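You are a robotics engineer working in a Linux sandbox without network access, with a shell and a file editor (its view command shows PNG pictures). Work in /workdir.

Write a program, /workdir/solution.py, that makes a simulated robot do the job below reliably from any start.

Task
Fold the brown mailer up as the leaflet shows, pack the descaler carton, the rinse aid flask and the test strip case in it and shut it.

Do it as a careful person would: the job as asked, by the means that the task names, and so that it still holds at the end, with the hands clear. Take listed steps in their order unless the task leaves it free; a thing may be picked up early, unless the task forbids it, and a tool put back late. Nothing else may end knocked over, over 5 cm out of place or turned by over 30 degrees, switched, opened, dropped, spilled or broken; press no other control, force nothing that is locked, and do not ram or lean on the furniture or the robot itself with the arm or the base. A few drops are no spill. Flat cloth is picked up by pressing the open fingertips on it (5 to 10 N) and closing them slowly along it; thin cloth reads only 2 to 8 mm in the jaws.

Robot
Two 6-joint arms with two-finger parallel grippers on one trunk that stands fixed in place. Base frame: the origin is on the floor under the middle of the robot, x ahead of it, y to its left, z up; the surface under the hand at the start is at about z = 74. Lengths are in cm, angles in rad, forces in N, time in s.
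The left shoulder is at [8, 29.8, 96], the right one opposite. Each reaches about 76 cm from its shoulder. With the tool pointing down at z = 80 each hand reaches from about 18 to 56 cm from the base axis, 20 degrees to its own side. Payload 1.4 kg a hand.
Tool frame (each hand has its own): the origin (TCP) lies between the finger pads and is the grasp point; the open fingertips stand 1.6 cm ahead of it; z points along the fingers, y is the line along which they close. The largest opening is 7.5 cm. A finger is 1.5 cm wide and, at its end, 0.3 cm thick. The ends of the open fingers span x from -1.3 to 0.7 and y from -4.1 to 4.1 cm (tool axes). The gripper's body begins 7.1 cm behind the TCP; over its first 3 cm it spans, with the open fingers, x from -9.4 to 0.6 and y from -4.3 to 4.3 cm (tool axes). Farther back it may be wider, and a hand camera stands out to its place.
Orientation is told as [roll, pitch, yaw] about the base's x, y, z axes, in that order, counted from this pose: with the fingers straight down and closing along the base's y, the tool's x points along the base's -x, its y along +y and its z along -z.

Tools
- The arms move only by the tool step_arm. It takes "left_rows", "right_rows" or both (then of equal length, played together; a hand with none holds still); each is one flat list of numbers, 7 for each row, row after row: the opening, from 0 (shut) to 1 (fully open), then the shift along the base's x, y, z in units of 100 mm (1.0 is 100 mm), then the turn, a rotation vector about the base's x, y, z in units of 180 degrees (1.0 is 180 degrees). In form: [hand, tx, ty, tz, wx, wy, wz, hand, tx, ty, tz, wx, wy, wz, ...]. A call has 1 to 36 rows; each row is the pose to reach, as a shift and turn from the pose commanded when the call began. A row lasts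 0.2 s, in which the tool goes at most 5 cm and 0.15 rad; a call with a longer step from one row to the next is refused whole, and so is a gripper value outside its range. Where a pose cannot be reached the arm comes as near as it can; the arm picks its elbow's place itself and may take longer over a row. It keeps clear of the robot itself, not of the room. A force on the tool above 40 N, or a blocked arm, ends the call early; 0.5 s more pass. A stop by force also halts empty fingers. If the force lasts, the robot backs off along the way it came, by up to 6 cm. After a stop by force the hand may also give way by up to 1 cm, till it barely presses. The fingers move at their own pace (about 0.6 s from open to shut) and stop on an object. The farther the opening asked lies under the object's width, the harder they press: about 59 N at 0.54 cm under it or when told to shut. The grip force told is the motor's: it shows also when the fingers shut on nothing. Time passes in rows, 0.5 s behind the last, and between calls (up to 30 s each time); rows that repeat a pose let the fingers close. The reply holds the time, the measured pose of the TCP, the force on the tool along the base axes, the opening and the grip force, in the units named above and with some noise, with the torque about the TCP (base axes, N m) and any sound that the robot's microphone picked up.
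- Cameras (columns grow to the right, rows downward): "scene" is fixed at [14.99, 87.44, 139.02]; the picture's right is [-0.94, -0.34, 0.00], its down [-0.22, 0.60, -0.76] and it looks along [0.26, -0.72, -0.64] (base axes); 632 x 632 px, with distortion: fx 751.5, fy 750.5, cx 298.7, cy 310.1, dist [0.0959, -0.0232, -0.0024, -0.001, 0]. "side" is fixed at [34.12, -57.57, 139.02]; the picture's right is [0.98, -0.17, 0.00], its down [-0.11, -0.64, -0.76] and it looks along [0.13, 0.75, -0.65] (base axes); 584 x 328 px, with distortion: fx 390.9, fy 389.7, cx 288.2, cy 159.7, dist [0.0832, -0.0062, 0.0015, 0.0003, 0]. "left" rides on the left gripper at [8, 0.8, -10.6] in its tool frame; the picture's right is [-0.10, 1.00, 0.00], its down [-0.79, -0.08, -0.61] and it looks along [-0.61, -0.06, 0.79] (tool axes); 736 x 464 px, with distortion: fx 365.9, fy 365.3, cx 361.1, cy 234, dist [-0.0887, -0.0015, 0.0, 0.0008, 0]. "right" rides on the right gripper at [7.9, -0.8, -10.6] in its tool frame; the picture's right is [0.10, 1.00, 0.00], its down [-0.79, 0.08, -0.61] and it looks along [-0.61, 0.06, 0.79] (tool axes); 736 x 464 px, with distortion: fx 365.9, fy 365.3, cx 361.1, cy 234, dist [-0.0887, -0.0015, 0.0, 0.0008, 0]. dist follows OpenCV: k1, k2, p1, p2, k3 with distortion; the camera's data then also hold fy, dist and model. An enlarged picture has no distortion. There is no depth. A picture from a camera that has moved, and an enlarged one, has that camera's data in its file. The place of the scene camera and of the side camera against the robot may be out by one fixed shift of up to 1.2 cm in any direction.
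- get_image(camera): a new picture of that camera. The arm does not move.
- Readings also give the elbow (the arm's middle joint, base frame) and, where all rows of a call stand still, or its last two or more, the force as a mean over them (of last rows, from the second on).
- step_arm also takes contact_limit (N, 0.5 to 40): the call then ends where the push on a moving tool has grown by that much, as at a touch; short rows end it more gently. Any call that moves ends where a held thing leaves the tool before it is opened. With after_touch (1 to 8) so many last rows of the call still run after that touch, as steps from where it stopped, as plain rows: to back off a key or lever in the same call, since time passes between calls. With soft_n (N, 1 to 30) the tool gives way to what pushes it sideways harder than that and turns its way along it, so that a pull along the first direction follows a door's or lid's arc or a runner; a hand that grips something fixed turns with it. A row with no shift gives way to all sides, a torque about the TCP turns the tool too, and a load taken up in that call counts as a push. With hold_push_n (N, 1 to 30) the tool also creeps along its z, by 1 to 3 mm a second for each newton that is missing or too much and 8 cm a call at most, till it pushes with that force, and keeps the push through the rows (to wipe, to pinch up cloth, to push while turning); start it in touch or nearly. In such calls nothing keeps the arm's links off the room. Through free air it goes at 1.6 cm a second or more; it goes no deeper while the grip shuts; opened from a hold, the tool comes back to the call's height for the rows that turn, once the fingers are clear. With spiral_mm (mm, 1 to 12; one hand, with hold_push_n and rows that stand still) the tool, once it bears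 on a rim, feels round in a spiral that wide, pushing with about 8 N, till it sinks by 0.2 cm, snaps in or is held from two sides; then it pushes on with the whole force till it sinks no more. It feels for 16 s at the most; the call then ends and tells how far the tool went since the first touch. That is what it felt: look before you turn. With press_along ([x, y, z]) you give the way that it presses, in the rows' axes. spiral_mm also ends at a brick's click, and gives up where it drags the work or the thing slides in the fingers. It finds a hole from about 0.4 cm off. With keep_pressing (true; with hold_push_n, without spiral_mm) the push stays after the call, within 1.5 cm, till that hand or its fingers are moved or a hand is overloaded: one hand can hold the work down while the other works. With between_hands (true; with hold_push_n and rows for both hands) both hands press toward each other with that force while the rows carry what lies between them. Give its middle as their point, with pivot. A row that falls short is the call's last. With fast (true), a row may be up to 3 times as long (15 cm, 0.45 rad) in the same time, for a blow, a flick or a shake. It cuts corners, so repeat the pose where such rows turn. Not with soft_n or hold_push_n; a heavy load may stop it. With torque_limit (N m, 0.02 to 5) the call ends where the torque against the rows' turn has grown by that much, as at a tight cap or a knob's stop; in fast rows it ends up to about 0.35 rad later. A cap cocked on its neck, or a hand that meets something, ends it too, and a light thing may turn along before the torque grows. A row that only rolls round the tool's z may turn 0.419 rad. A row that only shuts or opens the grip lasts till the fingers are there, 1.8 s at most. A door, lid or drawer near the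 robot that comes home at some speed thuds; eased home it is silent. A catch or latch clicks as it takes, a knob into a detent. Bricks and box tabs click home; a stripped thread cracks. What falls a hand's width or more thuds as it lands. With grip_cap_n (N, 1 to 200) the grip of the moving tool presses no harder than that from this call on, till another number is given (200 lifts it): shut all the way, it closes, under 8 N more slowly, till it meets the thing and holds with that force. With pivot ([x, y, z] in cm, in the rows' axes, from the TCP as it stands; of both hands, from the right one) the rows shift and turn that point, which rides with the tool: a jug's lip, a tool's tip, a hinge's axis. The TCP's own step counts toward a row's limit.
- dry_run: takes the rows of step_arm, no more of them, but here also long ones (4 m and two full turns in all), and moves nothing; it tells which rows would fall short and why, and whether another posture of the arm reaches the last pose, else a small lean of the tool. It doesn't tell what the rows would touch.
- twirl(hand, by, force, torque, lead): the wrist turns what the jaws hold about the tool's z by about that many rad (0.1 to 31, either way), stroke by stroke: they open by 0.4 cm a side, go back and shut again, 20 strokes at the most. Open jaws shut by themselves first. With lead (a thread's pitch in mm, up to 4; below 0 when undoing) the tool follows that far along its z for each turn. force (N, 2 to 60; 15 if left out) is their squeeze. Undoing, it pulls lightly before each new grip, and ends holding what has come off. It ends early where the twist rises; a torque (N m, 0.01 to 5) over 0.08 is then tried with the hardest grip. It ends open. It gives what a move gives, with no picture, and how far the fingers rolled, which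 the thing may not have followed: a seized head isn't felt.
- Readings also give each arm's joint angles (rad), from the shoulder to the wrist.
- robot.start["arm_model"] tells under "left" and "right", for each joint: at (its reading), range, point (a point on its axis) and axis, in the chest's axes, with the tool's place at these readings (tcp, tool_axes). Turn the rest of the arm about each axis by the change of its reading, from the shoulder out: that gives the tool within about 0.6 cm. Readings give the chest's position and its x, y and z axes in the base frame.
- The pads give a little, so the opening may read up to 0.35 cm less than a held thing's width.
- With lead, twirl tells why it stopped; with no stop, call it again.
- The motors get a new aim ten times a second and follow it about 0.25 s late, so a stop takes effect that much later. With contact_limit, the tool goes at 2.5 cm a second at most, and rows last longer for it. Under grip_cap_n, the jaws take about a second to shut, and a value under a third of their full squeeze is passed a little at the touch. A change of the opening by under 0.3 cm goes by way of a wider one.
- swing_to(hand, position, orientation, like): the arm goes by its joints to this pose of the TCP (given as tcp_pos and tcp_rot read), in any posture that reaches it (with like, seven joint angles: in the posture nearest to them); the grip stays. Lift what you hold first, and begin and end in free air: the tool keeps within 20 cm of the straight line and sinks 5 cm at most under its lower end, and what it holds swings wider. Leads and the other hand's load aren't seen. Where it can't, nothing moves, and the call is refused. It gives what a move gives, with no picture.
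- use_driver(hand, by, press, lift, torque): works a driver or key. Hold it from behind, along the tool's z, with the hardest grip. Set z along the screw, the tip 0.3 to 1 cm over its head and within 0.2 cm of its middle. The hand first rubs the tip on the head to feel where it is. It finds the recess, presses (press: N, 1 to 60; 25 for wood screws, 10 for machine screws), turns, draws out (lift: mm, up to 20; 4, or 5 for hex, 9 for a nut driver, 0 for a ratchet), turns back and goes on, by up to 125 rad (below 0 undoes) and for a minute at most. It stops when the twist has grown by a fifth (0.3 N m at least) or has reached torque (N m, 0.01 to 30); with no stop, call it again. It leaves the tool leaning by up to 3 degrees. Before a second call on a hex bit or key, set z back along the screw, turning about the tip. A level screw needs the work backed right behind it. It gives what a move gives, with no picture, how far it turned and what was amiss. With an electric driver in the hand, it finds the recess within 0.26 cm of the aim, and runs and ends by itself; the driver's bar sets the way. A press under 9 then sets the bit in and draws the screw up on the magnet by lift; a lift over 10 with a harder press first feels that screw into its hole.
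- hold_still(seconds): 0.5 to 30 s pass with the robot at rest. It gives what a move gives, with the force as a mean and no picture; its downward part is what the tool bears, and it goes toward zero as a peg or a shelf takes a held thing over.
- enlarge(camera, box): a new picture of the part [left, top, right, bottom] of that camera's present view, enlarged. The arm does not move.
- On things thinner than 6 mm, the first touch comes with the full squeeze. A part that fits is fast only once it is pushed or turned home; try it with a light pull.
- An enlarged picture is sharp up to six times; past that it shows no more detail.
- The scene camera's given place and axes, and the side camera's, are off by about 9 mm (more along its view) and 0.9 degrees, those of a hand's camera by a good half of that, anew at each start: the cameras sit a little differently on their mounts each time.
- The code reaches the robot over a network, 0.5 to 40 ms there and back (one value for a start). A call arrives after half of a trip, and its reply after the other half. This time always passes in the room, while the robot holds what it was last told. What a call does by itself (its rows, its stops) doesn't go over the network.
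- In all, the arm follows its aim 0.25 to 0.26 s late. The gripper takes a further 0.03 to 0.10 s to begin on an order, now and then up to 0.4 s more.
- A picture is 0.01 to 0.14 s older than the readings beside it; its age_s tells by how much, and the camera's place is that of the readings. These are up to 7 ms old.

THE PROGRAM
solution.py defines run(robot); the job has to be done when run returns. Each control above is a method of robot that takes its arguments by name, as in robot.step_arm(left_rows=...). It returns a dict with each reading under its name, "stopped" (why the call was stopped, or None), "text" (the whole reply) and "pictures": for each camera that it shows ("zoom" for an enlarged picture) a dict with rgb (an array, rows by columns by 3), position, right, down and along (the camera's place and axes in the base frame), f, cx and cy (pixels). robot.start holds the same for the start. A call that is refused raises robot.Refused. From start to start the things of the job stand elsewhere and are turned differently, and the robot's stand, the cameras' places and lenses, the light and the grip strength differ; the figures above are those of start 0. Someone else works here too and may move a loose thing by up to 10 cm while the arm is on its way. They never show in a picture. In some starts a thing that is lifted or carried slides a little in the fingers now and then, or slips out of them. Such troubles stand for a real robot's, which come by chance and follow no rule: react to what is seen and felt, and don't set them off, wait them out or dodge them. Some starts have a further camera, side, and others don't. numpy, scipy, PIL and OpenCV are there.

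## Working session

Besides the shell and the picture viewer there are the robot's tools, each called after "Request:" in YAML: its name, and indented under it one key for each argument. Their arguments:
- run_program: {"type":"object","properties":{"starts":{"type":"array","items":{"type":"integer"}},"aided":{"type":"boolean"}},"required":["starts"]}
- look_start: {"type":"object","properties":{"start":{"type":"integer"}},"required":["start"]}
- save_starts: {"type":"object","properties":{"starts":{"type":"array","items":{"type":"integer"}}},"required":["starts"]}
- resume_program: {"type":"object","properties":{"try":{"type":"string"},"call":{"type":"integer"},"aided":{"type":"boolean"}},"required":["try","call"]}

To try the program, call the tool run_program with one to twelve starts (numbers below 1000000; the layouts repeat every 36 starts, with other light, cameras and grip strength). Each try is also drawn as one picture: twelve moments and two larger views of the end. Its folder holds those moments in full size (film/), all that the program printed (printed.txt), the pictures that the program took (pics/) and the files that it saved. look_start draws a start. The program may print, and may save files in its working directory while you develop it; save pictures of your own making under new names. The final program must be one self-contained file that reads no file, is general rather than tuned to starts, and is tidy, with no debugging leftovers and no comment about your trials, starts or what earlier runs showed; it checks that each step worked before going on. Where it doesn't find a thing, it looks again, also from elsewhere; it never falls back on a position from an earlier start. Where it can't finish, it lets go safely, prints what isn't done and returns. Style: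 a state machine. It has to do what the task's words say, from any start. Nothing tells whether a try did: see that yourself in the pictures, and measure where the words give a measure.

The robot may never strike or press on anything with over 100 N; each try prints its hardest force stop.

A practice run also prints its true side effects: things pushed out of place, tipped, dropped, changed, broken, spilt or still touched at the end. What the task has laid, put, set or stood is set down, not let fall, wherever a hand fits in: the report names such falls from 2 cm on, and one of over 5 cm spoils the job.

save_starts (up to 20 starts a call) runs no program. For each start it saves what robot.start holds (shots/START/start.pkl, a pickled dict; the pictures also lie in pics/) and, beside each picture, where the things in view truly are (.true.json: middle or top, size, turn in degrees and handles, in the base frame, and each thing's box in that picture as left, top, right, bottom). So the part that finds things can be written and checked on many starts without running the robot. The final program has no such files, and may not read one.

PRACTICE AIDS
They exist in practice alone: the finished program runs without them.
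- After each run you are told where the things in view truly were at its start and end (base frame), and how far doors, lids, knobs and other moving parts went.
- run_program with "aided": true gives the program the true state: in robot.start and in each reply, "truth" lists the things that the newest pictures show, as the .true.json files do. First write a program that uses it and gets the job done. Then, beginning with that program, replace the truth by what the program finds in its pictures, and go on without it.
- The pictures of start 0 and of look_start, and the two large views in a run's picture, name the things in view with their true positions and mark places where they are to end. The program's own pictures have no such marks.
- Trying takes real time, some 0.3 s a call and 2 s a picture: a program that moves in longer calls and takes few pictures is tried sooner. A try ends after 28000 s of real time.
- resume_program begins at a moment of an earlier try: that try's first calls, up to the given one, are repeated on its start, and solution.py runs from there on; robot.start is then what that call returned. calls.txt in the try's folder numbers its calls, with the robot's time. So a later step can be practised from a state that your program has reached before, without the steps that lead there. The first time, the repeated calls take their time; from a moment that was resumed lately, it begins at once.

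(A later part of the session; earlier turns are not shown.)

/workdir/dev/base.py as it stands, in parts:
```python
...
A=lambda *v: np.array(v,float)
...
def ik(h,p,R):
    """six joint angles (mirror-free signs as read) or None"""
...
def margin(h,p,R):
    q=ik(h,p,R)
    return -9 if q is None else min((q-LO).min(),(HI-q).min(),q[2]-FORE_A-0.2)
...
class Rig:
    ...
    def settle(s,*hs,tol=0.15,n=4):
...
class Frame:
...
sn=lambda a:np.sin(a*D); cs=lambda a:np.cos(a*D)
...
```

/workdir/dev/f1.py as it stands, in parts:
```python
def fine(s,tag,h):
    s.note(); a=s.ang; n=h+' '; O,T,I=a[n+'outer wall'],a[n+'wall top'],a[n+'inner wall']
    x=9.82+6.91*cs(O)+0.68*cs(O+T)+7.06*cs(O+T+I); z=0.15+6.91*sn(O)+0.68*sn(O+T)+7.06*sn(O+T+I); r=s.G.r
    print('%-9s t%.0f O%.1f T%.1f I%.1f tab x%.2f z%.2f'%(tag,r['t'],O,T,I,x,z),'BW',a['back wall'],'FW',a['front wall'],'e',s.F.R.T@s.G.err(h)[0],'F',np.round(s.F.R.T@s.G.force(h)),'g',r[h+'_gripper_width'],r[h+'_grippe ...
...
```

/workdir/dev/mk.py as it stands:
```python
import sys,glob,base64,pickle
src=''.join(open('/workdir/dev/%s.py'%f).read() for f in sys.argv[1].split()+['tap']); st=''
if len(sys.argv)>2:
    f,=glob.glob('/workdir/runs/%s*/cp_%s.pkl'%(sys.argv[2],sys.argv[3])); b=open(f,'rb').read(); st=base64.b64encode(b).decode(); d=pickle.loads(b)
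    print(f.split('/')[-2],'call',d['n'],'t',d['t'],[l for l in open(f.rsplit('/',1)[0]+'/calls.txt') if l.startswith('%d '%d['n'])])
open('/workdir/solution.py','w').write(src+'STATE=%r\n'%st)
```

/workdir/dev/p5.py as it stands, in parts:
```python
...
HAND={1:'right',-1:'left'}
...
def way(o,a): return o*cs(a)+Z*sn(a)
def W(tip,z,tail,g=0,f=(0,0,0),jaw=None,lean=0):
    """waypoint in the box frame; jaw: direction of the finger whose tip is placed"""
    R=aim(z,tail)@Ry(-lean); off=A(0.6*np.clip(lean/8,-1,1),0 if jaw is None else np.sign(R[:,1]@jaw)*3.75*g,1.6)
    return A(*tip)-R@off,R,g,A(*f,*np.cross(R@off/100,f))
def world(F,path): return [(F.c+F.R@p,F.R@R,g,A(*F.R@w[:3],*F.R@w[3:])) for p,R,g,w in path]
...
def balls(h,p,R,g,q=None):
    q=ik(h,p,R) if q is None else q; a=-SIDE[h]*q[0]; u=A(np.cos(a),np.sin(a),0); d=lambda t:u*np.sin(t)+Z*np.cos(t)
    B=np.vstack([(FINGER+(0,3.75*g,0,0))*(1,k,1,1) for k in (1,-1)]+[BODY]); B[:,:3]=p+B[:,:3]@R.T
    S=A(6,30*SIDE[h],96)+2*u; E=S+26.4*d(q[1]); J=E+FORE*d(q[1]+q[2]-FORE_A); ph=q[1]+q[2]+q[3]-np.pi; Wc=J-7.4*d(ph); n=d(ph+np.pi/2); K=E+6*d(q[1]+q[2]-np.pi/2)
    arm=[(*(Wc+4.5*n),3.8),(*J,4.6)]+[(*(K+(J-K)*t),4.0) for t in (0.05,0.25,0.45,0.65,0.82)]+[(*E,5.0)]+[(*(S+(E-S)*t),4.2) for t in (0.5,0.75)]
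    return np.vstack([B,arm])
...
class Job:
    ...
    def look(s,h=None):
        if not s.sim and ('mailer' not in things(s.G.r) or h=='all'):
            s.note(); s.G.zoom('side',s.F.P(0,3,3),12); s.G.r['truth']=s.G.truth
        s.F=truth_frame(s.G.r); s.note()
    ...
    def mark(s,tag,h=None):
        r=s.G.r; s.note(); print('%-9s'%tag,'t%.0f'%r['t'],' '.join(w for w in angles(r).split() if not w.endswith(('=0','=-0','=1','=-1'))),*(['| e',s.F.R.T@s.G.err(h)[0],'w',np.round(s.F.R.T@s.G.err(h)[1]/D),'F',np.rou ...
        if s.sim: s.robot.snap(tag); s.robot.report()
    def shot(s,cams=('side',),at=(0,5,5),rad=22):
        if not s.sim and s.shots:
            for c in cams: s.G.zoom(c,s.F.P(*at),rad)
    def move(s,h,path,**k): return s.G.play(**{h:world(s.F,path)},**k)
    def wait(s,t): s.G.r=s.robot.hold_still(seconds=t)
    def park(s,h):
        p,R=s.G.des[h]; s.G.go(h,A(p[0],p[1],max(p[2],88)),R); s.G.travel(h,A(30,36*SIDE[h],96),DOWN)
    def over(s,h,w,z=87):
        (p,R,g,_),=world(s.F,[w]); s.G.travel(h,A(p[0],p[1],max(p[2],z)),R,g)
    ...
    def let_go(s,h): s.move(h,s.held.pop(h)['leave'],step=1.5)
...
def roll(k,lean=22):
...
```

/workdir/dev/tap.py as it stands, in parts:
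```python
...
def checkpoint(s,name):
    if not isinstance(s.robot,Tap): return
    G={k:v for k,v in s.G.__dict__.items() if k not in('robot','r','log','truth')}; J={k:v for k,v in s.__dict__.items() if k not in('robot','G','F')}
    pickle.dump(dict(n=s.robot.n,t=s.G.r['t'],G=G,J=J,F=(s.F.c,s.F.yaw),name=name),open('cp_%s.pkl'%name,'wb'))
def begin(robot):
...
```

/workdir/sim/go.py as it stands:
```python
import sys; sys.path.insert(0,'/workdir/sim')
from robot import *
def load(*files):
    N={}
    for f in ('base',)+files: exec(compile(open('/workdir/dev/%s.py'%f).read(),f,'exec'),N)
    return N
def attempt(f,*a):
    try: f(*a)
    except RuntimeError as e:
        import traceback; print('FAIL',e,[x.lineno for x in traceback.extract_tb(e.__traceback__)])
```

```bash
cd /workdir
cat > dev/e25.py <<'E'
def fork(k,x,z,t,width,f=(0,0,0),g=None):
    """outer fingertip at (x,z), tool tilted outward by t"""
    o=k*X; p,R,gg,_=W(A(k*x,-0.4,z),-way(o,90-t),Y,width/7.5,jaw=o,lean=22); f=A(k*f[0],0,f[2])
    return p,R,gg if g is None else g,A(*f,*np.cross((A(k*9.4,-0.4,7)-p)/100,f))
def side3(s,k):
    h=HAND[k]; m=roll(k); s.over(h,m['over'][0],88); s.move(h,m['over'],hold=1,free=True); s.G.settle(h); s.move(h,m['meet'],step=0.5,hold=1); s.mark('met',h)
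    s.move(h,m['lift'],step=1); fine(s,'lift',h); s.move(h,m['curl'][:1],step=1); fine(s,'curl',h)
    s.move(h,[fork(k,20,4.8,42,6.5)]); fine(s,'open',h)
    for x,z in ((17,5.2),(14,5.2),(12,4.8),(10,4.2)): s.move(h,[fork(k,x,z,42,6.5,(-2.5,0,-1))],step=1); fine(s,'push',h)
    checkpoint(s,'home%d'%k)
    s.move(h,[fork(k,10,4.0,48,4.2,(-2,0,-4))],step=1); fine(s,'notch',h)
    s.move(h,[fork(k,10,3.9,48,3.0,(-2,0,-14),0)],kw=dict(grip_cap_n=14),hold=2); fine(s,'cap14',h)
    s.move(h,[fork(k,10,3.9,48,2.7,(-2,0,-22),0)],hold=1); fine(s,'22 N',h)
    s.move(h,[fork(k,10,3.9,46,2.5,(-2,0,-22),0)],kw=dict(grip_cap_n=25),hold=2); fine(s,'cap25',h)
    s.move(h,[fork(k,10,3.9,44,2.4,(-2,0,-22),0)],kw=dict(grip_cap_n=40),hold=2); fine(s,'cap40',h)
    s.wait(6); fine(s,'held',h); checkpoint(s,'pressed%d'%k)
    s.move(h,[fork(k,10,4.0,40,3.6,(-2,0,-3))],kw=dict(grip_cap_n=200),hold=1); fine(s,'eased',h)
    s.move(h,[fork(k,10,3.6,20,3.6,(-1,0,-2)),fork(k,10,3.0,0,3.2)]); fine(s,'upright',h); checkpoint(s,'upright%d'%k)
    s.move(h,[fork(k,10,2.6,0,2.0,(0,0,-2))]); fine(s,'2.0',h)
    s.move(h,[fork(k,10,2.4,0,1.0,(0,0,-6),0)],hold=2); fine(s,'shut',h)
    s.move(h,[fork(k,10,2.4,0,1.0,g=wd/7.5) for wd in (0.45,0.6,0.7,0.8,0.87,0.94,1.0,1.07,1.15,1.3,1.6)]); fine(s,'ramp',h)
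    s.move(h,[fork(k,10.7,2.4,0,2.6),fork(k,10.7,9.5,0,2.6)]); fine(s,'left',h); checkpoint(s,'caught%d'%k)
def work(s):
    k=-1; h='left'
    side3(s,k); s.park(h); s.let_go('right'); s.park('right'); s.look('all'); s.mark('side'); checkpoint(s,'side2'); s.shot(at=(0,3,4),rad=18)
def run(robot): work(begin(robot))
E
cat > sim/t8.py <<'E'
from go import *
N=load('p5','f1','e25'); globals().update(N)
F=Frame((39.3,-0.7),-84)
for k in (1,-1):
  for a in ((20,4.8,42,6.5),(14,5.2,42,6.5),(10,4.2,42,6.5),(10,4,48,4.2),(10,4,55,3),(10,4,65,3),(10,2.4,0,1)):
    w=fork(k,*a); p,R,g,_=world(F,[w])[0]; B=balls(HAND[k],p,R,g); print(k,a,'%.2f'%margin(HAND[k],p,R),ik(HAND[k],p,R),'low %.1f'%((B[10:,2]-B[10:,3]).min()-74))
E
sim/run sim/t8.py; sim/run dev/mk.py "base p5 f1 e25" 043 h-1
```

```text
1 (20, 4.8, 42, 6.5) 0.80 [-0.03  0.45  2.16  0.14  0.84  0.17] low 10.2
1 (14, 5.2, 42, 6.5) 0.84 [ 0.15  0.42  2.21 -0.02  0.92  0.37] low 10.6
1 (10, 4.2, 42, 6.5) 0.82 [ 0.27  0.45  2.23 -0.14  0.99  0.5 ] low 9.6
1 (10, 4, 48, 4.2) 0.79 [ 0.2   0.52  2.26 -0.25  0.86  0.5 ] low 7.8
1 (10, 4, 55, 3) 0.69 [ 0.14  0.59  2.27 -0.37  0.73  0.53] low 6.4
1 (10, 4, 65, 3) 0.52 [ 0.08  0.7   2.29 -0.59  0.56  0.65] low 4.8
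1 (10, 2.4, 0, 1) 1.07 [0.55 0.54 1.98 0.27 1.73 0.42] low 9.5
-1 (20, 4.8, 42, 6.5) 0.55 [ 0.04  0.26  2.5  -0.2   0.97  0.47] low 10.2
-1 (14, 5.2, 42, 6.5) 0.59 [ 0.24  0.28  2.46 -0.29  1.1   0.67] low 10.6
-1 (10, 4.2, 42, 6.5) 0.63 [ 0.36  0.37  2.42 -0.37  1.18  0.77] low 9.6
-1 (10, 4, 48, 4.2) 0.57 [ 0.29  0.43  2.48 -0.55  1.06  0.78] low 7.8
-1 (10, 4, 55, 3) 0.52 [ 0.23  0.53  2.53 -0.76  0.93  0.83] low 6.4
-1 (10, 4, 65, 3) 0.45 [ 0.17  0.69  2.56 -1.09  0.78  0.96] low 4.8
-1 (10, 2.4, 0, 1) 1.06 [0.63 0.53 1.99 0.33 1.82 0.69] low 9.5
043_start20 call 327 t 623.7 ['327 623.7 s step_arm\n']
```

Request:
resume_program:
  try: "043_start20"
  call: 327
  aided: true

```text
start 20: the program ran to its end; ended at 679 s after 33 calls; force stops 0; side effects: none; picture: runs/044_start20/film.png
truly, at the start (base frame, cm): brown mailer middle [41.6, -2.1, 74.1], turned -83.0 degrees; descaler carton middle [42.7, -38.3, 74.9], turned -108.0 degrees; brown mailer inside top [42.0, -2.0, 74.3], turned -83.0 degrees; rinse aid flask middle [62.6, 20.5, 75.0], turned 138.0 degrees; test strip case middle [63.7, -33.5, 74.8], turned 97.0 degrees; brown mailer right front ear middle [34.5, -15.0, 74.1], turned to -0.0 degrees (shut 90.0, open 0.0); brown mailer front wall middle [32.9, -3.2, 74.1], turned to -0.0 degrees (shut 90.0, open 0.0); brown mailer right outer wall middle [43.3, -15.3, 74.1], turned to -0.0 degrees (shut 90.0, open 0.0); brown mailer right wall top middle [43.7, -19.0, 74.1], turned to 0.0 degrees (shut 90.0, open 0.0); brown mailer right inner wall middle [44.2, -22.7, 74.1], turned to 0.0 degrees (shut 90.0, open 0.0); brown mailer right back ear middle [51.7, -12.8, 74.1], turned to 0.0 degrees (shut 90.0, open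 0.0); brown mailer left inner wall middle [39.1, 18.6, 74.1], turned to 0.0 degrees (shut 90.0, open 0.0); cream pot middle [63.3, 61.0, 77.1], turned 90.0 degrees; brown mailer left front ear middle [31.5, 8.6, 74.1], turned to -0.0 degrees (shut 90.0, open 0.0); brown mailer back wall middle [50.4, -1.0, 74.1], turned to -0.0 degrees (shut 90.0, open 0.0); brown mailer left wall top middle [39.5, 14.9, 74.1], turned to 0.0 degrees (shut 90.0, open 0.0)
truly, at the end (base frame, cm): brown mailer middle [39.4, -0.7, 74.1], turned -84.0 degrees; descaler carton middle [42.7, -38.3, 74.9], turned -108.0 degrees; brown mailer inside top [39.8, -0.6, 74.3], turned -84.0 degrees; rinse aid flask middle [62.6, 20.5, 75.0], turned 138.0 degrees; test strip case middle [63.7, -33.5, 74.8], turned 97.0 degrees; brown mailer left wall top middle [38.0, 13.4, 79.9], turned to 28.2 degrees (shut 90.0, open 0.0); brown mailer left inner wall middle [38.3, 10.2, 81.1], turned to 84.6 degrees (shut 90.0, open 0.0); brown mailer right wall top middle [40.3, -10.1, 81.0], turned to 90.5 degrees (shut 90.0, open 0.0); brown mailer left outer wall middle [38.2, 11.3, 76.9], turned to 51.6 degrees (shut 90.0, open 0.0); brown mailer right front ear middle [37.2, -10.4, 77.6], turned to 89.6 degrees (shut 90.0, open 0.0); brown mailer right outer wall middle [40.4, -10.5, 77.6], turned to 89.6 degrees (shut 90.0, open 0.0); brown mailer left front ear middle [35.3, 8.5, 77.6], turned to 89.6 degrees (shut 90.0, open 0.0); brown mailer right inner wall middle [40.3, -9.8, 77.7], turned to 88.9 degrees (shut 90.0, open 0.0); brown mailer left back ear middle [41.4, 9.1, 77.4], turned to 88.8 degrees (shut 90.0, open 0.0); brown mailer right back ear middle [43.3, -9.8, 77.4], turned to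 89.5 degrees (shut 90.0, open 0.0); brown mailer left lid wing middle [48.9, 8.5, 83.9], turned to 102.2 degrees (shut 90.0, open 0.0)
truly, parts that move: brown mailer right front ear turns from 90 (shut) to 0 (open) degrees: -0 at the start, -0 to 89.8 on the way, 89.6 at the end; brown mailer front wall turns from 90 (shut) to 0 (open) degrees: -0 at the start, -0 to 87.5 on the way, 87.5 at the end; brown mailer right outer wall turns from 90 (shut) to 0 (open) degrees: -0 at the start, -0 to 89.6 on the way, 89.6 at the end; brown mailer right wall top turns from 90 (shut) to 0 (open) degrees: 0 at the start, 0 to 90.5 on the way, 90.5 at the end; brown mailer right inner wall turns from 90 (shut) to 0 (open) degrees: 0 at the start, 0 to 88.9 on the way, 88.9 at the end; brown mailer right back ear turns from 90 (shut) to 0 (open) degrees: 0 at the start, 0 to 89.5 on the way, 89.5 at the end; brown mailer left inner wall turns from 90 (shut) to 0 (open) degrees: 0 at the start, 0 to 138.3 on the way, 84.6 at the end; brown mailer left front ear turns from 90 (shut) to 0 (open) degrees: -0 at the start, -0 to 90.5 on the way, 89.6 at the end
IW=12 L=-87 RBE=90 RFE=90 RIW=89 ROW=90 RWT=90 | e [-0.19 -0.04 -0.13] w [0. 1. 0.] F [-5.  2. -1.] g 0.0 39.5
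lift      t634 O24.6 T15.3 I49.7 tab x16.67 z10.52 BW 90.8 FW 84.3 e [-0.25  0.01 -0.19] F [-2.  1. -1.] g 0.0 39.3
curl      t635 O43.7 T12.6 I46.2 tab x13.66 z12.38 BW 90.8 FW 84.3 e [-0.62  0.17 -0.27] F [-3.  0. -2.] g 0.0 39.0
open      t636 O46.0 T6.6 I31.8 tab x15.72 z12.69 BW 90.8 FW 84.3 e [0.62 0.27 0.63] F [-1. -0.  1.] g 6.49 0.2
push      t637 O70.6 T7.0 I32.2 tab x9.87 z13.97 BW 90.8 FW 84.3 e [-0.45  0.55  0.07] F [-2. -2.  2.] g 6.49 0.1
push      t638 O87.8 T7.5 I33.0 tab x5.65 z13.27 BW 90.8 FW 84.3 e [-0.45  0.47 -0.09] F [-1. -2.  2.] g 6.49 0.0
push      t640 O90.4 T14.8 I47.7 tab x3.31 z10.93 BW 90.8 FW 84.3 e [-0.42  0.33 -0.14] F [-4. -2.  3.] g 6.48 0.1
push      t641 O90.4 T17.3 I62.4 tab x2.61 z8.92 BW 90.8 FW 84.3 e [-0.15  0.23 -0.15] F [-6. -3.  4.] g 6.49 1.3
notch     t642 O88.6 T15.8 I95.8 tab x3.19 z5.28 BW 90.8 FW 84.3 e [0.07 0.06 0.19] F [0. 1. 3.] g 4.17 1.4
cap14     t643 O87.4 T12.3 I124.2 tab x4.93 z2.83 BW 90.8 FW 84.3 e [0.17 0.22 0.61] F [-0.  0. 14.] g 3.27 10.8
22 N      t644 O87.6 T12.2 I125.1 tab x4.99 z2.74 BW 90.8 FW 84.3 e [0.21 0.66 0.97] F [-0. -1. 23.] g 3.31 12.3
cap25     t646 O88.1 T10.7 I128.3 tab x5.14 z2.56 BW 90.8 FW 84.4 e [0.05 0.64 0.72] F [ 0.  0. 19.] g 3.14 20.5
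cap40     t647 O89.1 T5.1 I136.2 tab x5.38 z2.30 BW 90.8 FW 84.5 e [-0.05  0.55  0.45] F [-1.  0. 19.] g 2.82 28.9
held      t653 O89.3 T3.6 I138.3 tab x5.45 z2.24 BW 90.8 FW 84.7 e [0.03 0.54 0.48] F [-0.  0. 18.] g 2.79 31.1
eased     t656 O81.6 T-4.4 I124.5 tab x4.42 z5.04 BW 90.8 FW 84.9 e [ 0.28  0.28 -0.01] F [-6. -2.  4.] g 3.83 27.4
upright   t658 O89.9 T9.3 I138.2 tab x5.92 z1.78 BW 90.8 FW 87.4 e [-0.21  0.01 -0.09] F [-3. -2.  2.] g 3.45 0.9
  !! 659.3 stopped in row 1 (left hand): the held thing left the tool; the commanded pose is now the measured one
2.0       t659 O90.4 T28.8 I132.4 tab x7.21 z0.95 BW 90.8 FW 87.4 e [0. 0. 0.] F [1. 0. 0.] g 2.31 0.3
shut      t661 O90.4 T56.5 I122.9 tab x9.18 z0.37 BW 90.8 FW 87.5 e [ 0.07 -0.14 -0.44] F [ 1.  0. 12.] g 0.82 55.3
ramp      t669 O90.4 T46.4 I125.4 tab x8.32 z0.53 BW 90.8 FW 87.5 e [-0.27 -0.37 -0.38] F [-1. -0.  2.] g 1.44 3.9
left      t670 O90.4 T28.2 I85.1 tab x2.98 z4.82 BW 90.8 FW 87.5 e [-0.35 -0.42 -0.17] F [-0. -0. -1.] g 2.63 0.1
side      t679 [39.4, -0.7, 74.1] y-84.0 t0 LBE=89 LFE=90 LIW=85 LLW=102 LOW=52 LWT=28 RBE=90 RFE=90 RIW=89 ROW=90 RWT=90
```

```bash
cd /workdir
cat > dev/e26.py <<'E'
def fork(k,x,z,t,width,f=(0,0,0),g=None):
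    """outer fingertip at (x,z), tool tilted outward by t"""
    o=k*X; p,R,gg,_=W(A(k*x,-0.4,z),-way(o,90-t),Y,width/7.5,jaw=o,lean=22); f=A(k*f[0],0,f[2])
    return p,R,gg if g is None else g,A(*f,*np.cross((A(k*9.4,-0.4,7)-p)/100,f))
def lead(k,x,z,t,width,f=(0,0,0)): return fork(k,x+width*cs(t),z-width*sn(t),t,width,f)
def side3(s,k):
    h=HAND[k]; m=roll(k); s.over(h,m['over'][0],88); s.move(h,m['over'],hold=1,free=True); s.G.settle(h); s.move(h,m['meet'],step=0.5,hold=1); s.mark('met',h)
    s.move(h,m['lift'],step=1); fine(s,'lift',h)
    s.move(h,[lead(k,18,6.5,45,3),lead(k,17,6.5,45,3)]); fine(s,'open',h)
    for x,z,f in ((15,7.0,(-2,0,0)),(12,8.5,(-2.5,0,0)),(9.3,8.6,(-3,0,-1)),(8.5,8.3,(-5,0,-4)),(7.9,7.9,(-4,0,-6))): s.move(h,[lead(k,x,z,45,3,f)],step=1); fine(s,'push',h)
    checkpoint(s,'home%d'%k)
    for z,f in ((5,8),(4.2,10),(3.5,14),(3.3,20),(3.2,27)): s.move(h,[fork(k,10,z,45,3,(-2,0,-f))],step=1); fine(s,'down %d'%f,h)
    s.wait(6); fine(s,'held',h); checkpoint(s,'pressed%d'%k)
    s.move(h,[fork(k,10,3.9,42,3.6,(-1,0,-3))],hold=1); fine(s,'eased',h)
    s.move(h,[fork(k,10,3.6,20,3.6,(-1,0,-2)),fork(k,10,3.0,0,3.2)]); fine(s,'upright',h); checkpoint(s,'upright%d'%k)
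    s.move(h,[fork(k,10,2.6,0,2.0,(0,0,-2))]); fine(s,'2.0',h)
    s.move(h,[fork(k,10,2.4,0,1.0,(0,0,-6),0)],hold=2); fine(s,'shut',h)
    s.move(h,[fork(k,10,2.4,0,1.0,g=wd/7.5) for wd in (0.45,0.6,0.7,0.8,0.87,0.94,1.0,1.07,1.15,1.3,1.6)]); fine(s,'ramp',h)
    s.move(h,[fork(k,10.7,2.4,0,2.6),fork(k,10.7,9.5,0,2.6)]); fine(s,'left',h); checkpoint(s,'caught%d'%k)
def work(s):
    k=-1; h='left'
    side3(s,k); s.park(h); s.let_go('right'); s.park('right'); s.look('all'); s.mark('side'); checkpoint(s,'side2')
def run(robot): work(begin(robot))
E
sim/run dev/mk.py "base p5 f1 e26" 043 h-1
```

```text
043_start20 call 327 t 623.7 ['327 623.7 s step_arm\n']
```

Request:
resume_program:
  try: "043_start20"
  call: 327
  aided: true

```text
start 20: the program ran to its end; ended at 671 s after 31 calls; force stops 1, the hardest at 40 N; side effects: none; picture: runs/045_start20/film.png
truly, at the start (base frame, cm): brown mailer middle [41.6, -2.1, 74.1], turned -83.0 degrees; descaler carton middle [42.7, -38.3, 74.9], turned -108.0 degrees; brown mailer inside top [42.0, -2.0, 74.3], turned -83.0 degrees; rinse aid flask middle [62.6, 20.5, 75.0], turned 138.0 degrees; test strip case middle [63.7, -33.5, 74.8], turned 97.0 degrees; brown mailer right front ear middle [34.5, -15.0, 74.1], turned to -0.0 degrees (shut 90.0, open 0.0); brown mailer front wall middle [32.9, -3.2, 74.1], turned to -0.0 degrees (shut 90.0, open 0.0); brown mailer right outer wall middle [43.3, -15.3, 74.1], turned to -0.0 degrees (shut 90.0, open 0.0); brown mailer right wall top middle [43.7, -19.0, 74.1], turned to 0.0 degrees (shut 90.0, open 0.0); brown mailer right inner wall middle [44.2, -22.7, 74.1], turned to 0.0 degrees (shut 90.0, open 0.0); brown mailer right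 back ear middle [51.7, -12.8, 74.1], turned to 0.0 degrees (shut 90.0, open 0.0); brown mailer left inner wall middle [39.1, 18.6, 74.1], turned to 0.0 degrees (shut 90.0, open 0.0); cream pot middle [63.3, 61.0, 77.1], turned 90.0 degrees; brown mailer left front ear middle [31.5, 8.6, 74.1], turned to -0.0 degrees (shut 90.0, open 0.0); brown mailer back wall middle [50.4, -1.0, 74.1], turned to -0.0 degrees (shut 90.0, open 0.0); brown mailer left wall top middle [39.5, 14.9, 74.1], turned to 0.0 degrees (shut 90.0, open 0.0)
truly, at the end (base frame, cm): brown mailer middle [40.2, -0.6, 74.1], turned -86.0 degrees; descaler carton middle [42.7, -38.3, 74.9], turned -108.0 degrees; brown mailer inside top [40.6, -0.6, 74.3], turned -86.0 degrees; rinse aid flask middle [62.6, 20.5, 75.0], turned 138.0 degrees; test strip case middle [63.7, -33.5, 74.8], turned 97.0 degrees; brown mailer left wall top middle [39.2, 13.4, 79.8], turned to 54.6 degrees (shut 90.0, open 0.0); brown mailer left inner wall middle [39.5, 10.0, 81.0], turned to 60.3 degrees (shut 90.0, open 0.0); brown mailer left outer wall middle [39.4, 11.4, 76.8], turned to 50.9 degrees (shut 90.0, open 0.0); brown mailer right wall top middle [40.9, -10.1, 81.1], turned to 90.1 degrees (shut 90.0, open 0.0); brown mailer right front ear middle [37.6, -10.3, 77.6], turned to 89.6 degrees (shut 90.0, open 0.0); brown mailer left front ear middle [36.3, 8.7, 77.6], turned to 88.2 degrees (shut 90.0, open 0.0); brown mailer right outer wall middle [40.9, -10.5, 77.6], turned to 89.6 degrees (shut 90.0, open 0.0); brown mailer right inner wall middle [40.8, -9.7, 77.7], turned to 89.3 degrees (shut 90.0, open 0.0); brown mailer left back ear middle [42.5, 9.1, 77.4], turned to 88.8 degrees (shut 90.0,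 open 0.0); brown mailer right back ear middle [43.8, -9.9, 77.4], turned to 89.5 degrees (shut 90.0, open 0.0); brown mailer left lid wing middle [49.9, 8.2, 84.0], turned to 101.7 degrees (shut 90.0, open 0.0)
truly, parts that move: brown mailer right front ear turns from 90 (shut) to 0 (open) degrees: -0 at the start, -0 to 89.7 on the way, 89.6 at the end; brown mailer front wall turns from 90 (shut) to 0 (open) degrees: -0 at the start, -0 to 85.9 on the way, 85.8 at the end; brown mailer right outer wall turns from 90 (shut) to 0 (open) degrees: -0 at the start, -0 to 89.6 on the way, 89.6 at the end; brown mailer right wall top turns from 90 (shut) to 0 (open) degrees: 0 at the start, 0 to 90.5 on the way, 90.1 at the end; brown mailer right inner wall turns from 90 (shut) to 0 (open) degrees: 0 at the start, 0 to 89.3 on the way, 89.3 at the end; brown mailer right back ear turns from 90 (shut) to 0 (open) degrees: 0 at the start, 0 to 89.5 on the way, 89.5 at the end; brown mailer left inner wall turns from 90 (shut) to 0 (open) degrees: 0 at the start, 0 to 110.7 on the way, 60.3 at the end; brown mailer left front ear turns from 90 (shut) to 0 (open) degrees: -0 at the start, -0 to 94 on the way, 88.2 at the end
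.03 -0.16] F [-2.  0. -1.] g 0.0 39.3
open      t635 O25.5 T8.9 I39.3 tab x18.60 z10.29 BW 90.8 FW 84.3 e [ 0.79 -0.01  0.63] F [-3.  0.  2.] g 2.94 0.2
push      t636 O52.5 T6.8 I30.3 tab x14.42 z13.28 BW 90.8 FW 84.3 e [-0.26  0.38 -0.08] F [-2.  0. -2.] g 2.99 0.0
push      t638 O75.5 T5.3 I27.1 tab x9.49 z14.23 BW 90.8 FW 84.3 e [-0.5   0.27 -0.4 ] F [-1. -0. -2.] g 2.99 0.0
push      t639 O90.4 T9.0 I33.1 tab x4.89 z12.94 BW 90.8 FW 84.3 e [-0.46  0.33 -0.22] F [-4. -3.  3.] g 2.99 0.0
push      t640 O90.4 T21.8 I46.6 tab x2.93 z10.24 BW 90.8 FW 84.3 e [-0.3   0.41  0.03] F [-5. -2.  4.] g 2.99 0.1
push      t640 O90.4 T39.8 I46.6 tab x2.28 z7.97 BW 90.8 FW 84.3 e [-0.12  0.47  0.17] F [-4. -2.  6.] g 3.0 1.9
down 8    t641 O89.3 T64.6 I53.9 tab x3.05 z4.07 BW 90.8 FW 84.3 e [0.02 0.5  0.45] F [-1.  1.  5.] g 3.0 1.7
down 10   t642 O88.4 T92.1 I45.6 tab x4.44 z1.96 BW 90.8 FW 84.3 e [0.05 0.58 0.65] F [-0.  1.  8.] g 3.03 3.3
down 14   t643 O88.5 T94.2 I43.8 tab x4.46 z1.90 BW 90.8 FW 84.3 e [0.03 0.7  0.31] F [-6. -2. 20.] g 3.12 9.6
down 20   t644 O88.7 T95.6 I45.1 tab x4.70 z1.65 BW 90.8 FW 84.8 e [0.21 1.05 0.74] F [-4. -3. 25.] g 3.14 16.4
  !! 645.0 left hand out of reach, approached as far as the arm can: row 2 (row 2: the arm would meet the robot's body; short by 1.6 cm and 0.07 rad)
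down 27   t645 O88.7 T96.6 I45.1 tab x4.80 z1.56 BW 90.8 FW 85.1 e [0. 0. 0.] F [-4. -3. 28.] g 3.14 16.2
held      t652 O88.8 T97.5 I45.4 tab x4.91 z1.44 BW 90.8 FW 85.8 e [0.01 0.01 0.08] F [-5. -2. 28.] g 3.18 17.3
eased     t652 O88.9 T97.9 I52.1 tab x5.63 z0.93 BW 90.8 FW 85.9 e [0.33 1.16 2.11] F [ 4.  3. 17.] g 3.35 39.2
upright   t655 O90.6 T83.7 I81.6 tab x7.35 z0.28 BW 90.8 FW 85.8 e [0.6  2.48 3.12] F [-9. -1. 29.] g 3.4 21.7
  !! 656.0 stopped in row 1 (left hand): the force on the tool passed its limit at 40 N (the readings are from after the stop); the commanded pose is now the measured one
2.0       t656 O90.4 T70.1 I109.9 tab x9.18 z0.23 BW 90.8 FW 85.9 e [0. 0. 0.] F [-3. -1.  7.] g 1.9 12.1
shut      t658 O90.0 T69.4 I110.7 tab x9.20 z0.24 BW 90.8 FW 85.9 e [-0.01  1.06  1.72] F [3. 2. 2.] g 0.84 50.4
ramp      t661 O89.8 T69.6 I107.7 tab x8.85 z0.25 BW 90.8 FW 85.9 e [-0.08  0.46  0.97] F [ 2.  2. -2.] g 1.59 0.0
left      t662 O57.2 T54.6 I60.3 tab x6.32 z7.56 BW 90.8 FW 85.9 e [-0.42  0.01  0.97] F [-1.  1. -0.] g 2.61 0.1
side      t671 [40.2, -0.6, 74.1] y-86.0 t0 LBE=89 LFE=88 LIW=60 LLW=102 LOW=51 LWT=55 RBE=90 RFE=90 RIW=89 ROW=90 RWT=90
```

```bash
cd /workdir
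cat > dev/e27.py <<'E'
def finish(s,k):
    h=HAND[k]
    for z,f in ((5,8),(4.2,10)): s.move(h,[fork(k,10,z,45,3,(-2,0,-f))],step=1); fine(s,'down %d'%f,h)
    s.move(h,[fork(k,10,3.9,36,2.5,(-2,0,-10))],step=1); fine(s,'swing',h)
    s.move(h,[fork(k,10,3.9,36,2.3,(-2,0,-12),0)],kw=dict(grip_cap_n=35),hold=3); fine(s,'cap35',h)
    s.wait(5); fine(s,'held',h); checkpoint(s,'pressed%d'%k)
    s.move(h,[fork(k,10,3.6,24,3.2,(-1,0,-2))],kw=dict(grip_cap_n=200)); fine(s,'eased',h)
    s.move(h,[fork(k,10.5,2.6,-6,3.0)]); fine(s,'upright',h); checkpoint(s,'upright%d'%k)
    s.move(h,[fork(k,10.4,2.6,-6,1.4,(0,0,0),0)],hold=2); fine(s,'shut',h)
    s.move(h,[fork(k,10.4,2.4,-6,1.4,(0,0,-5),0)],kw=dict(grip_cap_n=12),hold=2); fine(s,'cap12',h)
    s.move(h,[fork(k,10.5,1.5,-6,1.4,(0,0,-14),0)],step=0.3); fine(s,'slid',h)
    s.move(h,[fork(k,10.5,1.5,-6,1.4,g=wd/7.5) for wd in (0.6,0.8,1.0,1.2,1.4,1.6,1.8,2.0)],kw=dict(grip_cap_n=200)); fine(s,'ramp',h)
    s.move(h,[fork(k,11,2.4,0,2.8),fork(k,11,9.5,0,2.8)]); fine(s,'left',h); checkpoint(s,'caught%d'%k)
def work(s):
    k=-1; h='left'
    finish(s,k); s.park(h); s.let_go('right'); s.park('right'); s.look('all'); s.mark('side'); checkpoint(s,'side2')
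E
sim/run dev/mk.py "base p5 f1 e26 e27" 045 home-1
```

```text
045_start20 call 339 t 640.4 ['339 640.4 s step_arm\n']
```

Request:
resume_program:
  try: "045_start20"
  call: 339
  aided: true

```text
start 20: the program ran to its end; ended at 669 s after 19 calls; force stops 0; side effects: none; picture: runs/046_start20/film.png
truly, at the start (base frame, cm): brown mailer middle [41.6, -2.1, 74.1], turned -83.0 degrees; descaler carton middle [42.7, -38.3, 74.9], turned -108.0 degrees; brown mailer inside top [42.0, -2.0, 74.3], turned -83.0 degrees; rinse aid flask middle [62.6, 20.5, 75.0], turned 138.0 degrees; test strip case middle [63.7, -33.5, 74.8], turned 97.0 degrees; brown mailer right front ear middle [34.5, -15.0, 74.1], turned to -0.0 degrees (shut 90.0, open 0.0); brown mailer front wall middle [32.9, -3.2, 74.1], turned to -0.0 degrees (shut 90.0, open 0.0); brown mailer right outer wall middle [43.3, -15.3, 74.1], turned to -0.0 degrees (shut 90.0, open 0.0); brown mailer right wall top middle [43.7, -19.0, 74.1], turned to 0.0 degrees (shut 90.0, open 0.0); brown mailer right inner wall middle [44.2, -22.7, 74.1], turned to 0.0 degrees (shut 90.0, open 0.0); brown mailer right back ear middle [51.7, -12.8, 74.1], turned to 0.0 degrees (shut 90.0, open 0.0); brown mailer left inner wall middle [39.1, 18.6, 74.1], turned to 0.0 degrees (shut 90.0, open 0.0); cream pot middle [63.3, 61.0, 77.1], turned 90.0 degrees; brown mailer left front ear middle [31.5, 8.6, 74.1], turned to -0.0 degrees (shut 90.0, open 0.0); brown mailer back wall middle [50.4, -1.0, 74.1], turned to -0.0 degrees (shut 90.0, open 0.0); brown mailer left wall top middle [39.5, 14.9, 74.1], turned to 0.0 degrees (shut 90.0, open 0.0)
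truly, at the end (base frame, cm): brown mailer middle [39.6, -1.1, 74.1], turned -84.0 degrees; descaler carton middle [42.7, -38.3, 74.9], turned -108.0 degrees; brown mailer inside top [40.0, -1.0, 74.3], turned -84.0 degrees; rinse aid flask middle [62.6, 20.5, 75.0], turned 138.0 degrees; test strip case middle [63.7, -33.5, 74.8], turned 97.0 degrees; brown mailer right wall top middle [40.6, -10.5, 81.0], turned to 90.5 degrees (shut 90.0, open 0.0); brown mailer left wall top middle [38.6, 8.4, 81.2], turned to 69.4 degrees (shut 90.0, open 0.0); brown mailer right front ear middle [37.3, -10.9, 77.6], turned to 89.6 degrees (shut 90.0, open 0.0); brown mailer left front ear middle [35.4, 8.0, 77.6], turned to 89.5 degrees (shut 90.0, open 0.0); brown mailer right outer wall middle [40.6, -10.9, 77.6], turned to 89.6 degrees (shut 90.0, open 0.0); brown mailer left outer wall middle [38.6, 8.7, 77.6], turned to 89.9 degrees (shut 90.0, open 0.0); brown mailer right inner wall middle [40.5, -10.2, 77.7], turned to 88.9 degrees (shut 90.0, open 0.0); brown mailer left inner wall middle [38.6, 8.0, 77.9], turned to 109.3 degrees (shut 90.0, open 0.0); brown mailer left back ear middle [41.6, 8.7, 77.4], turned to 89.5 degrees (shut 90.0, open 0.0); brown mailer right back ear middle [43.5, -10.2, 77.4], turned to 89.5 degrees (shut 90.0, open 0.0); brown mailer left lid wing middle [49.0, 8.1, 84.0], turned to 101.9 degrees (shut 90.0, open 0.0)
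truly, parts that move: brown mailer right front ear turns from 90 (shut) to 0 (open) degrees: -0 at the start, -0 to 89.7 on the way, 89.6 at the end; brown mailer front wall turns from 90 (shut) to 0 (open) degrees: -0 at the start, -0 to 85.6 on the way, 85.6 at the end; brown mailer right outer wall turns from 90 (shut) to 0 (open) degrees: -0 at the start, -0 to 89.6 on the way, 89.6 at the end; brown mailer right wall top turns from 90 (shut) to 0 (open) degrees: 0 at the start, 0 to 90.5 on the way, 90.5 at the end; brown mailer right inner wall turns from 90 (shut) to 0 (open) degrees: 0 at the start, 0 to 88.9 on the way, 88.9 at the end; brown mailer right back ear turns from 90 (shut) to 0 (open) degrees: 0 at the start, 0 to 89.5 on the way, 89.5 at the end; brown mailer left inner wall turns from 90 (shut) to 0 (open) degrees: 0 at the start, 0 to 110.1 on the way, 109.3 at the end; brown mailer left front ear turns from 90 (shut) to 0 (open) degrees: -0 at the start, -0 to 90.4 on the way, 89.5 at the end
resumed home-1 640.4 640.4
down 8    t641 O89.5 T64.4 I54.4 tab x3.05 z4.01 BW 90.8 FW 84.3 e [0.04 0.47 0.46] F [-0.  2.  6.] g 3.0 2.1
down 10   t642 O88.4 T91.9 I46.0 tab x4.46 z1.95 BW 90.8 FW 84.3 e [0.06 0.58 0.62] F [0. 2. 8.] g 3.03 4.3
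  !! 643.5 stopped in row 2 (left hand): the held thing left the tool; the commanded pose is now the measured one
swing     t644 O87.7 T88.1 I41.8 tab x3.83 z2.80 BW 90.8 FW 84.6 e [0. 0. 0.] F [-1. -0.  2.] g 3.57 7.9
cap35     t645 O88.9 T96.3 I54.1 tab x5.67 z0.93 BW 90.8 FW 85.1 e [0.17 0.42 0.12] F [-1. -2. 18.] g 2.36 31.4
held      t651 O88.9 T97.3 I53.8 tab x5.75 z0.87 BW 90.8 FW 85.5 e [0.13 0.41 0.08] F [-0. -2. 19.] g 2.39 30.9
eased     t652 O88.7 T95.5 I47.6 tab x4.93 z1.46 BW 90.8 FW 85.6 e [0.02 0.75 0.48] F [-1. -2.  4.] g 3.4 5.5
  !! 654.5 left hand out of reach, approached as far as the arm can: row 5 (row 5: the arm would meet the other arm; short by 0.2 cm and 0.052 rad)
upright   t654 O89.0 T96.9 I56.7 tab x6.02 z0.72 BW 90.8 FW 85.6 e [0. 0. 0.] F [-3. -2.  2.] g 3.05 0.5
  !! 655.3 left hand out of reach, approached as far as the arm can: row 1 (row 1: the arm would meet the other arm; short by 1.0 cm and 0.105 rad)
shut      t655 O89.8 T81.7 I85.8 tab x7.62 z0.27 BW 90.8 FW 85.6 e [0. 0. 0.] F [-5. -1.  5.] g 1.8 31.1
  !! 656.5 left hand out of reach, approached as far as the arm can: row 1 (row 1: the arm would meet the other arm; short by 1.7 cm and 0.122 rad)
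cap12     t656 O89.3 T82.5 I85.0 tab x7.62 z0.28 BW 90.8 FW 85.6 e [0. 0. 0.] F [-3. -1.  4.] g 1.83 12.5
  !! 657.2 left hand out of reach, approached as far as the arm can: row 1 (row 1: the arm would meet the other arm; short by 1.4 cm and 0.07 rad)
slid      t657 O89.2 T82.6 I85.0 tab x7.63 z0.28 BW 90.8 FW 85.6 e [0. 0. 0.] F [-3. -1.  4.] g 1.83 12.0
  !! 658.5 left hand out of reach, approached as far as the arm can: row 1 (row 1: the arm would meet the other arm; short by 1.2 cm and 0.105 rad)
ramp      t658 O90.0 T69.9 I110.1 tab x9.18 z0.23 BW 90.8 FW 85.6 e [0. 0. 0.] F [-0.  1.  3.] g 0.85 55.2
left      t660 O89.9 T69.3 I109.4 tab x9.02 z0.24 BW 90.8 FW 85.6 e [-0.52 -0.45  0.36] F [ 1. -0. -1.] g 2.76 0.0
side      t669 [39.6, -1.1, 74.1] y-84.0 t0 LBE=90 LFE=90 LIW=109 LLW=102 LOW=90 LWT=69 RBE=90 RFE=90 RIW=89 ROW=90 RWT=90
```

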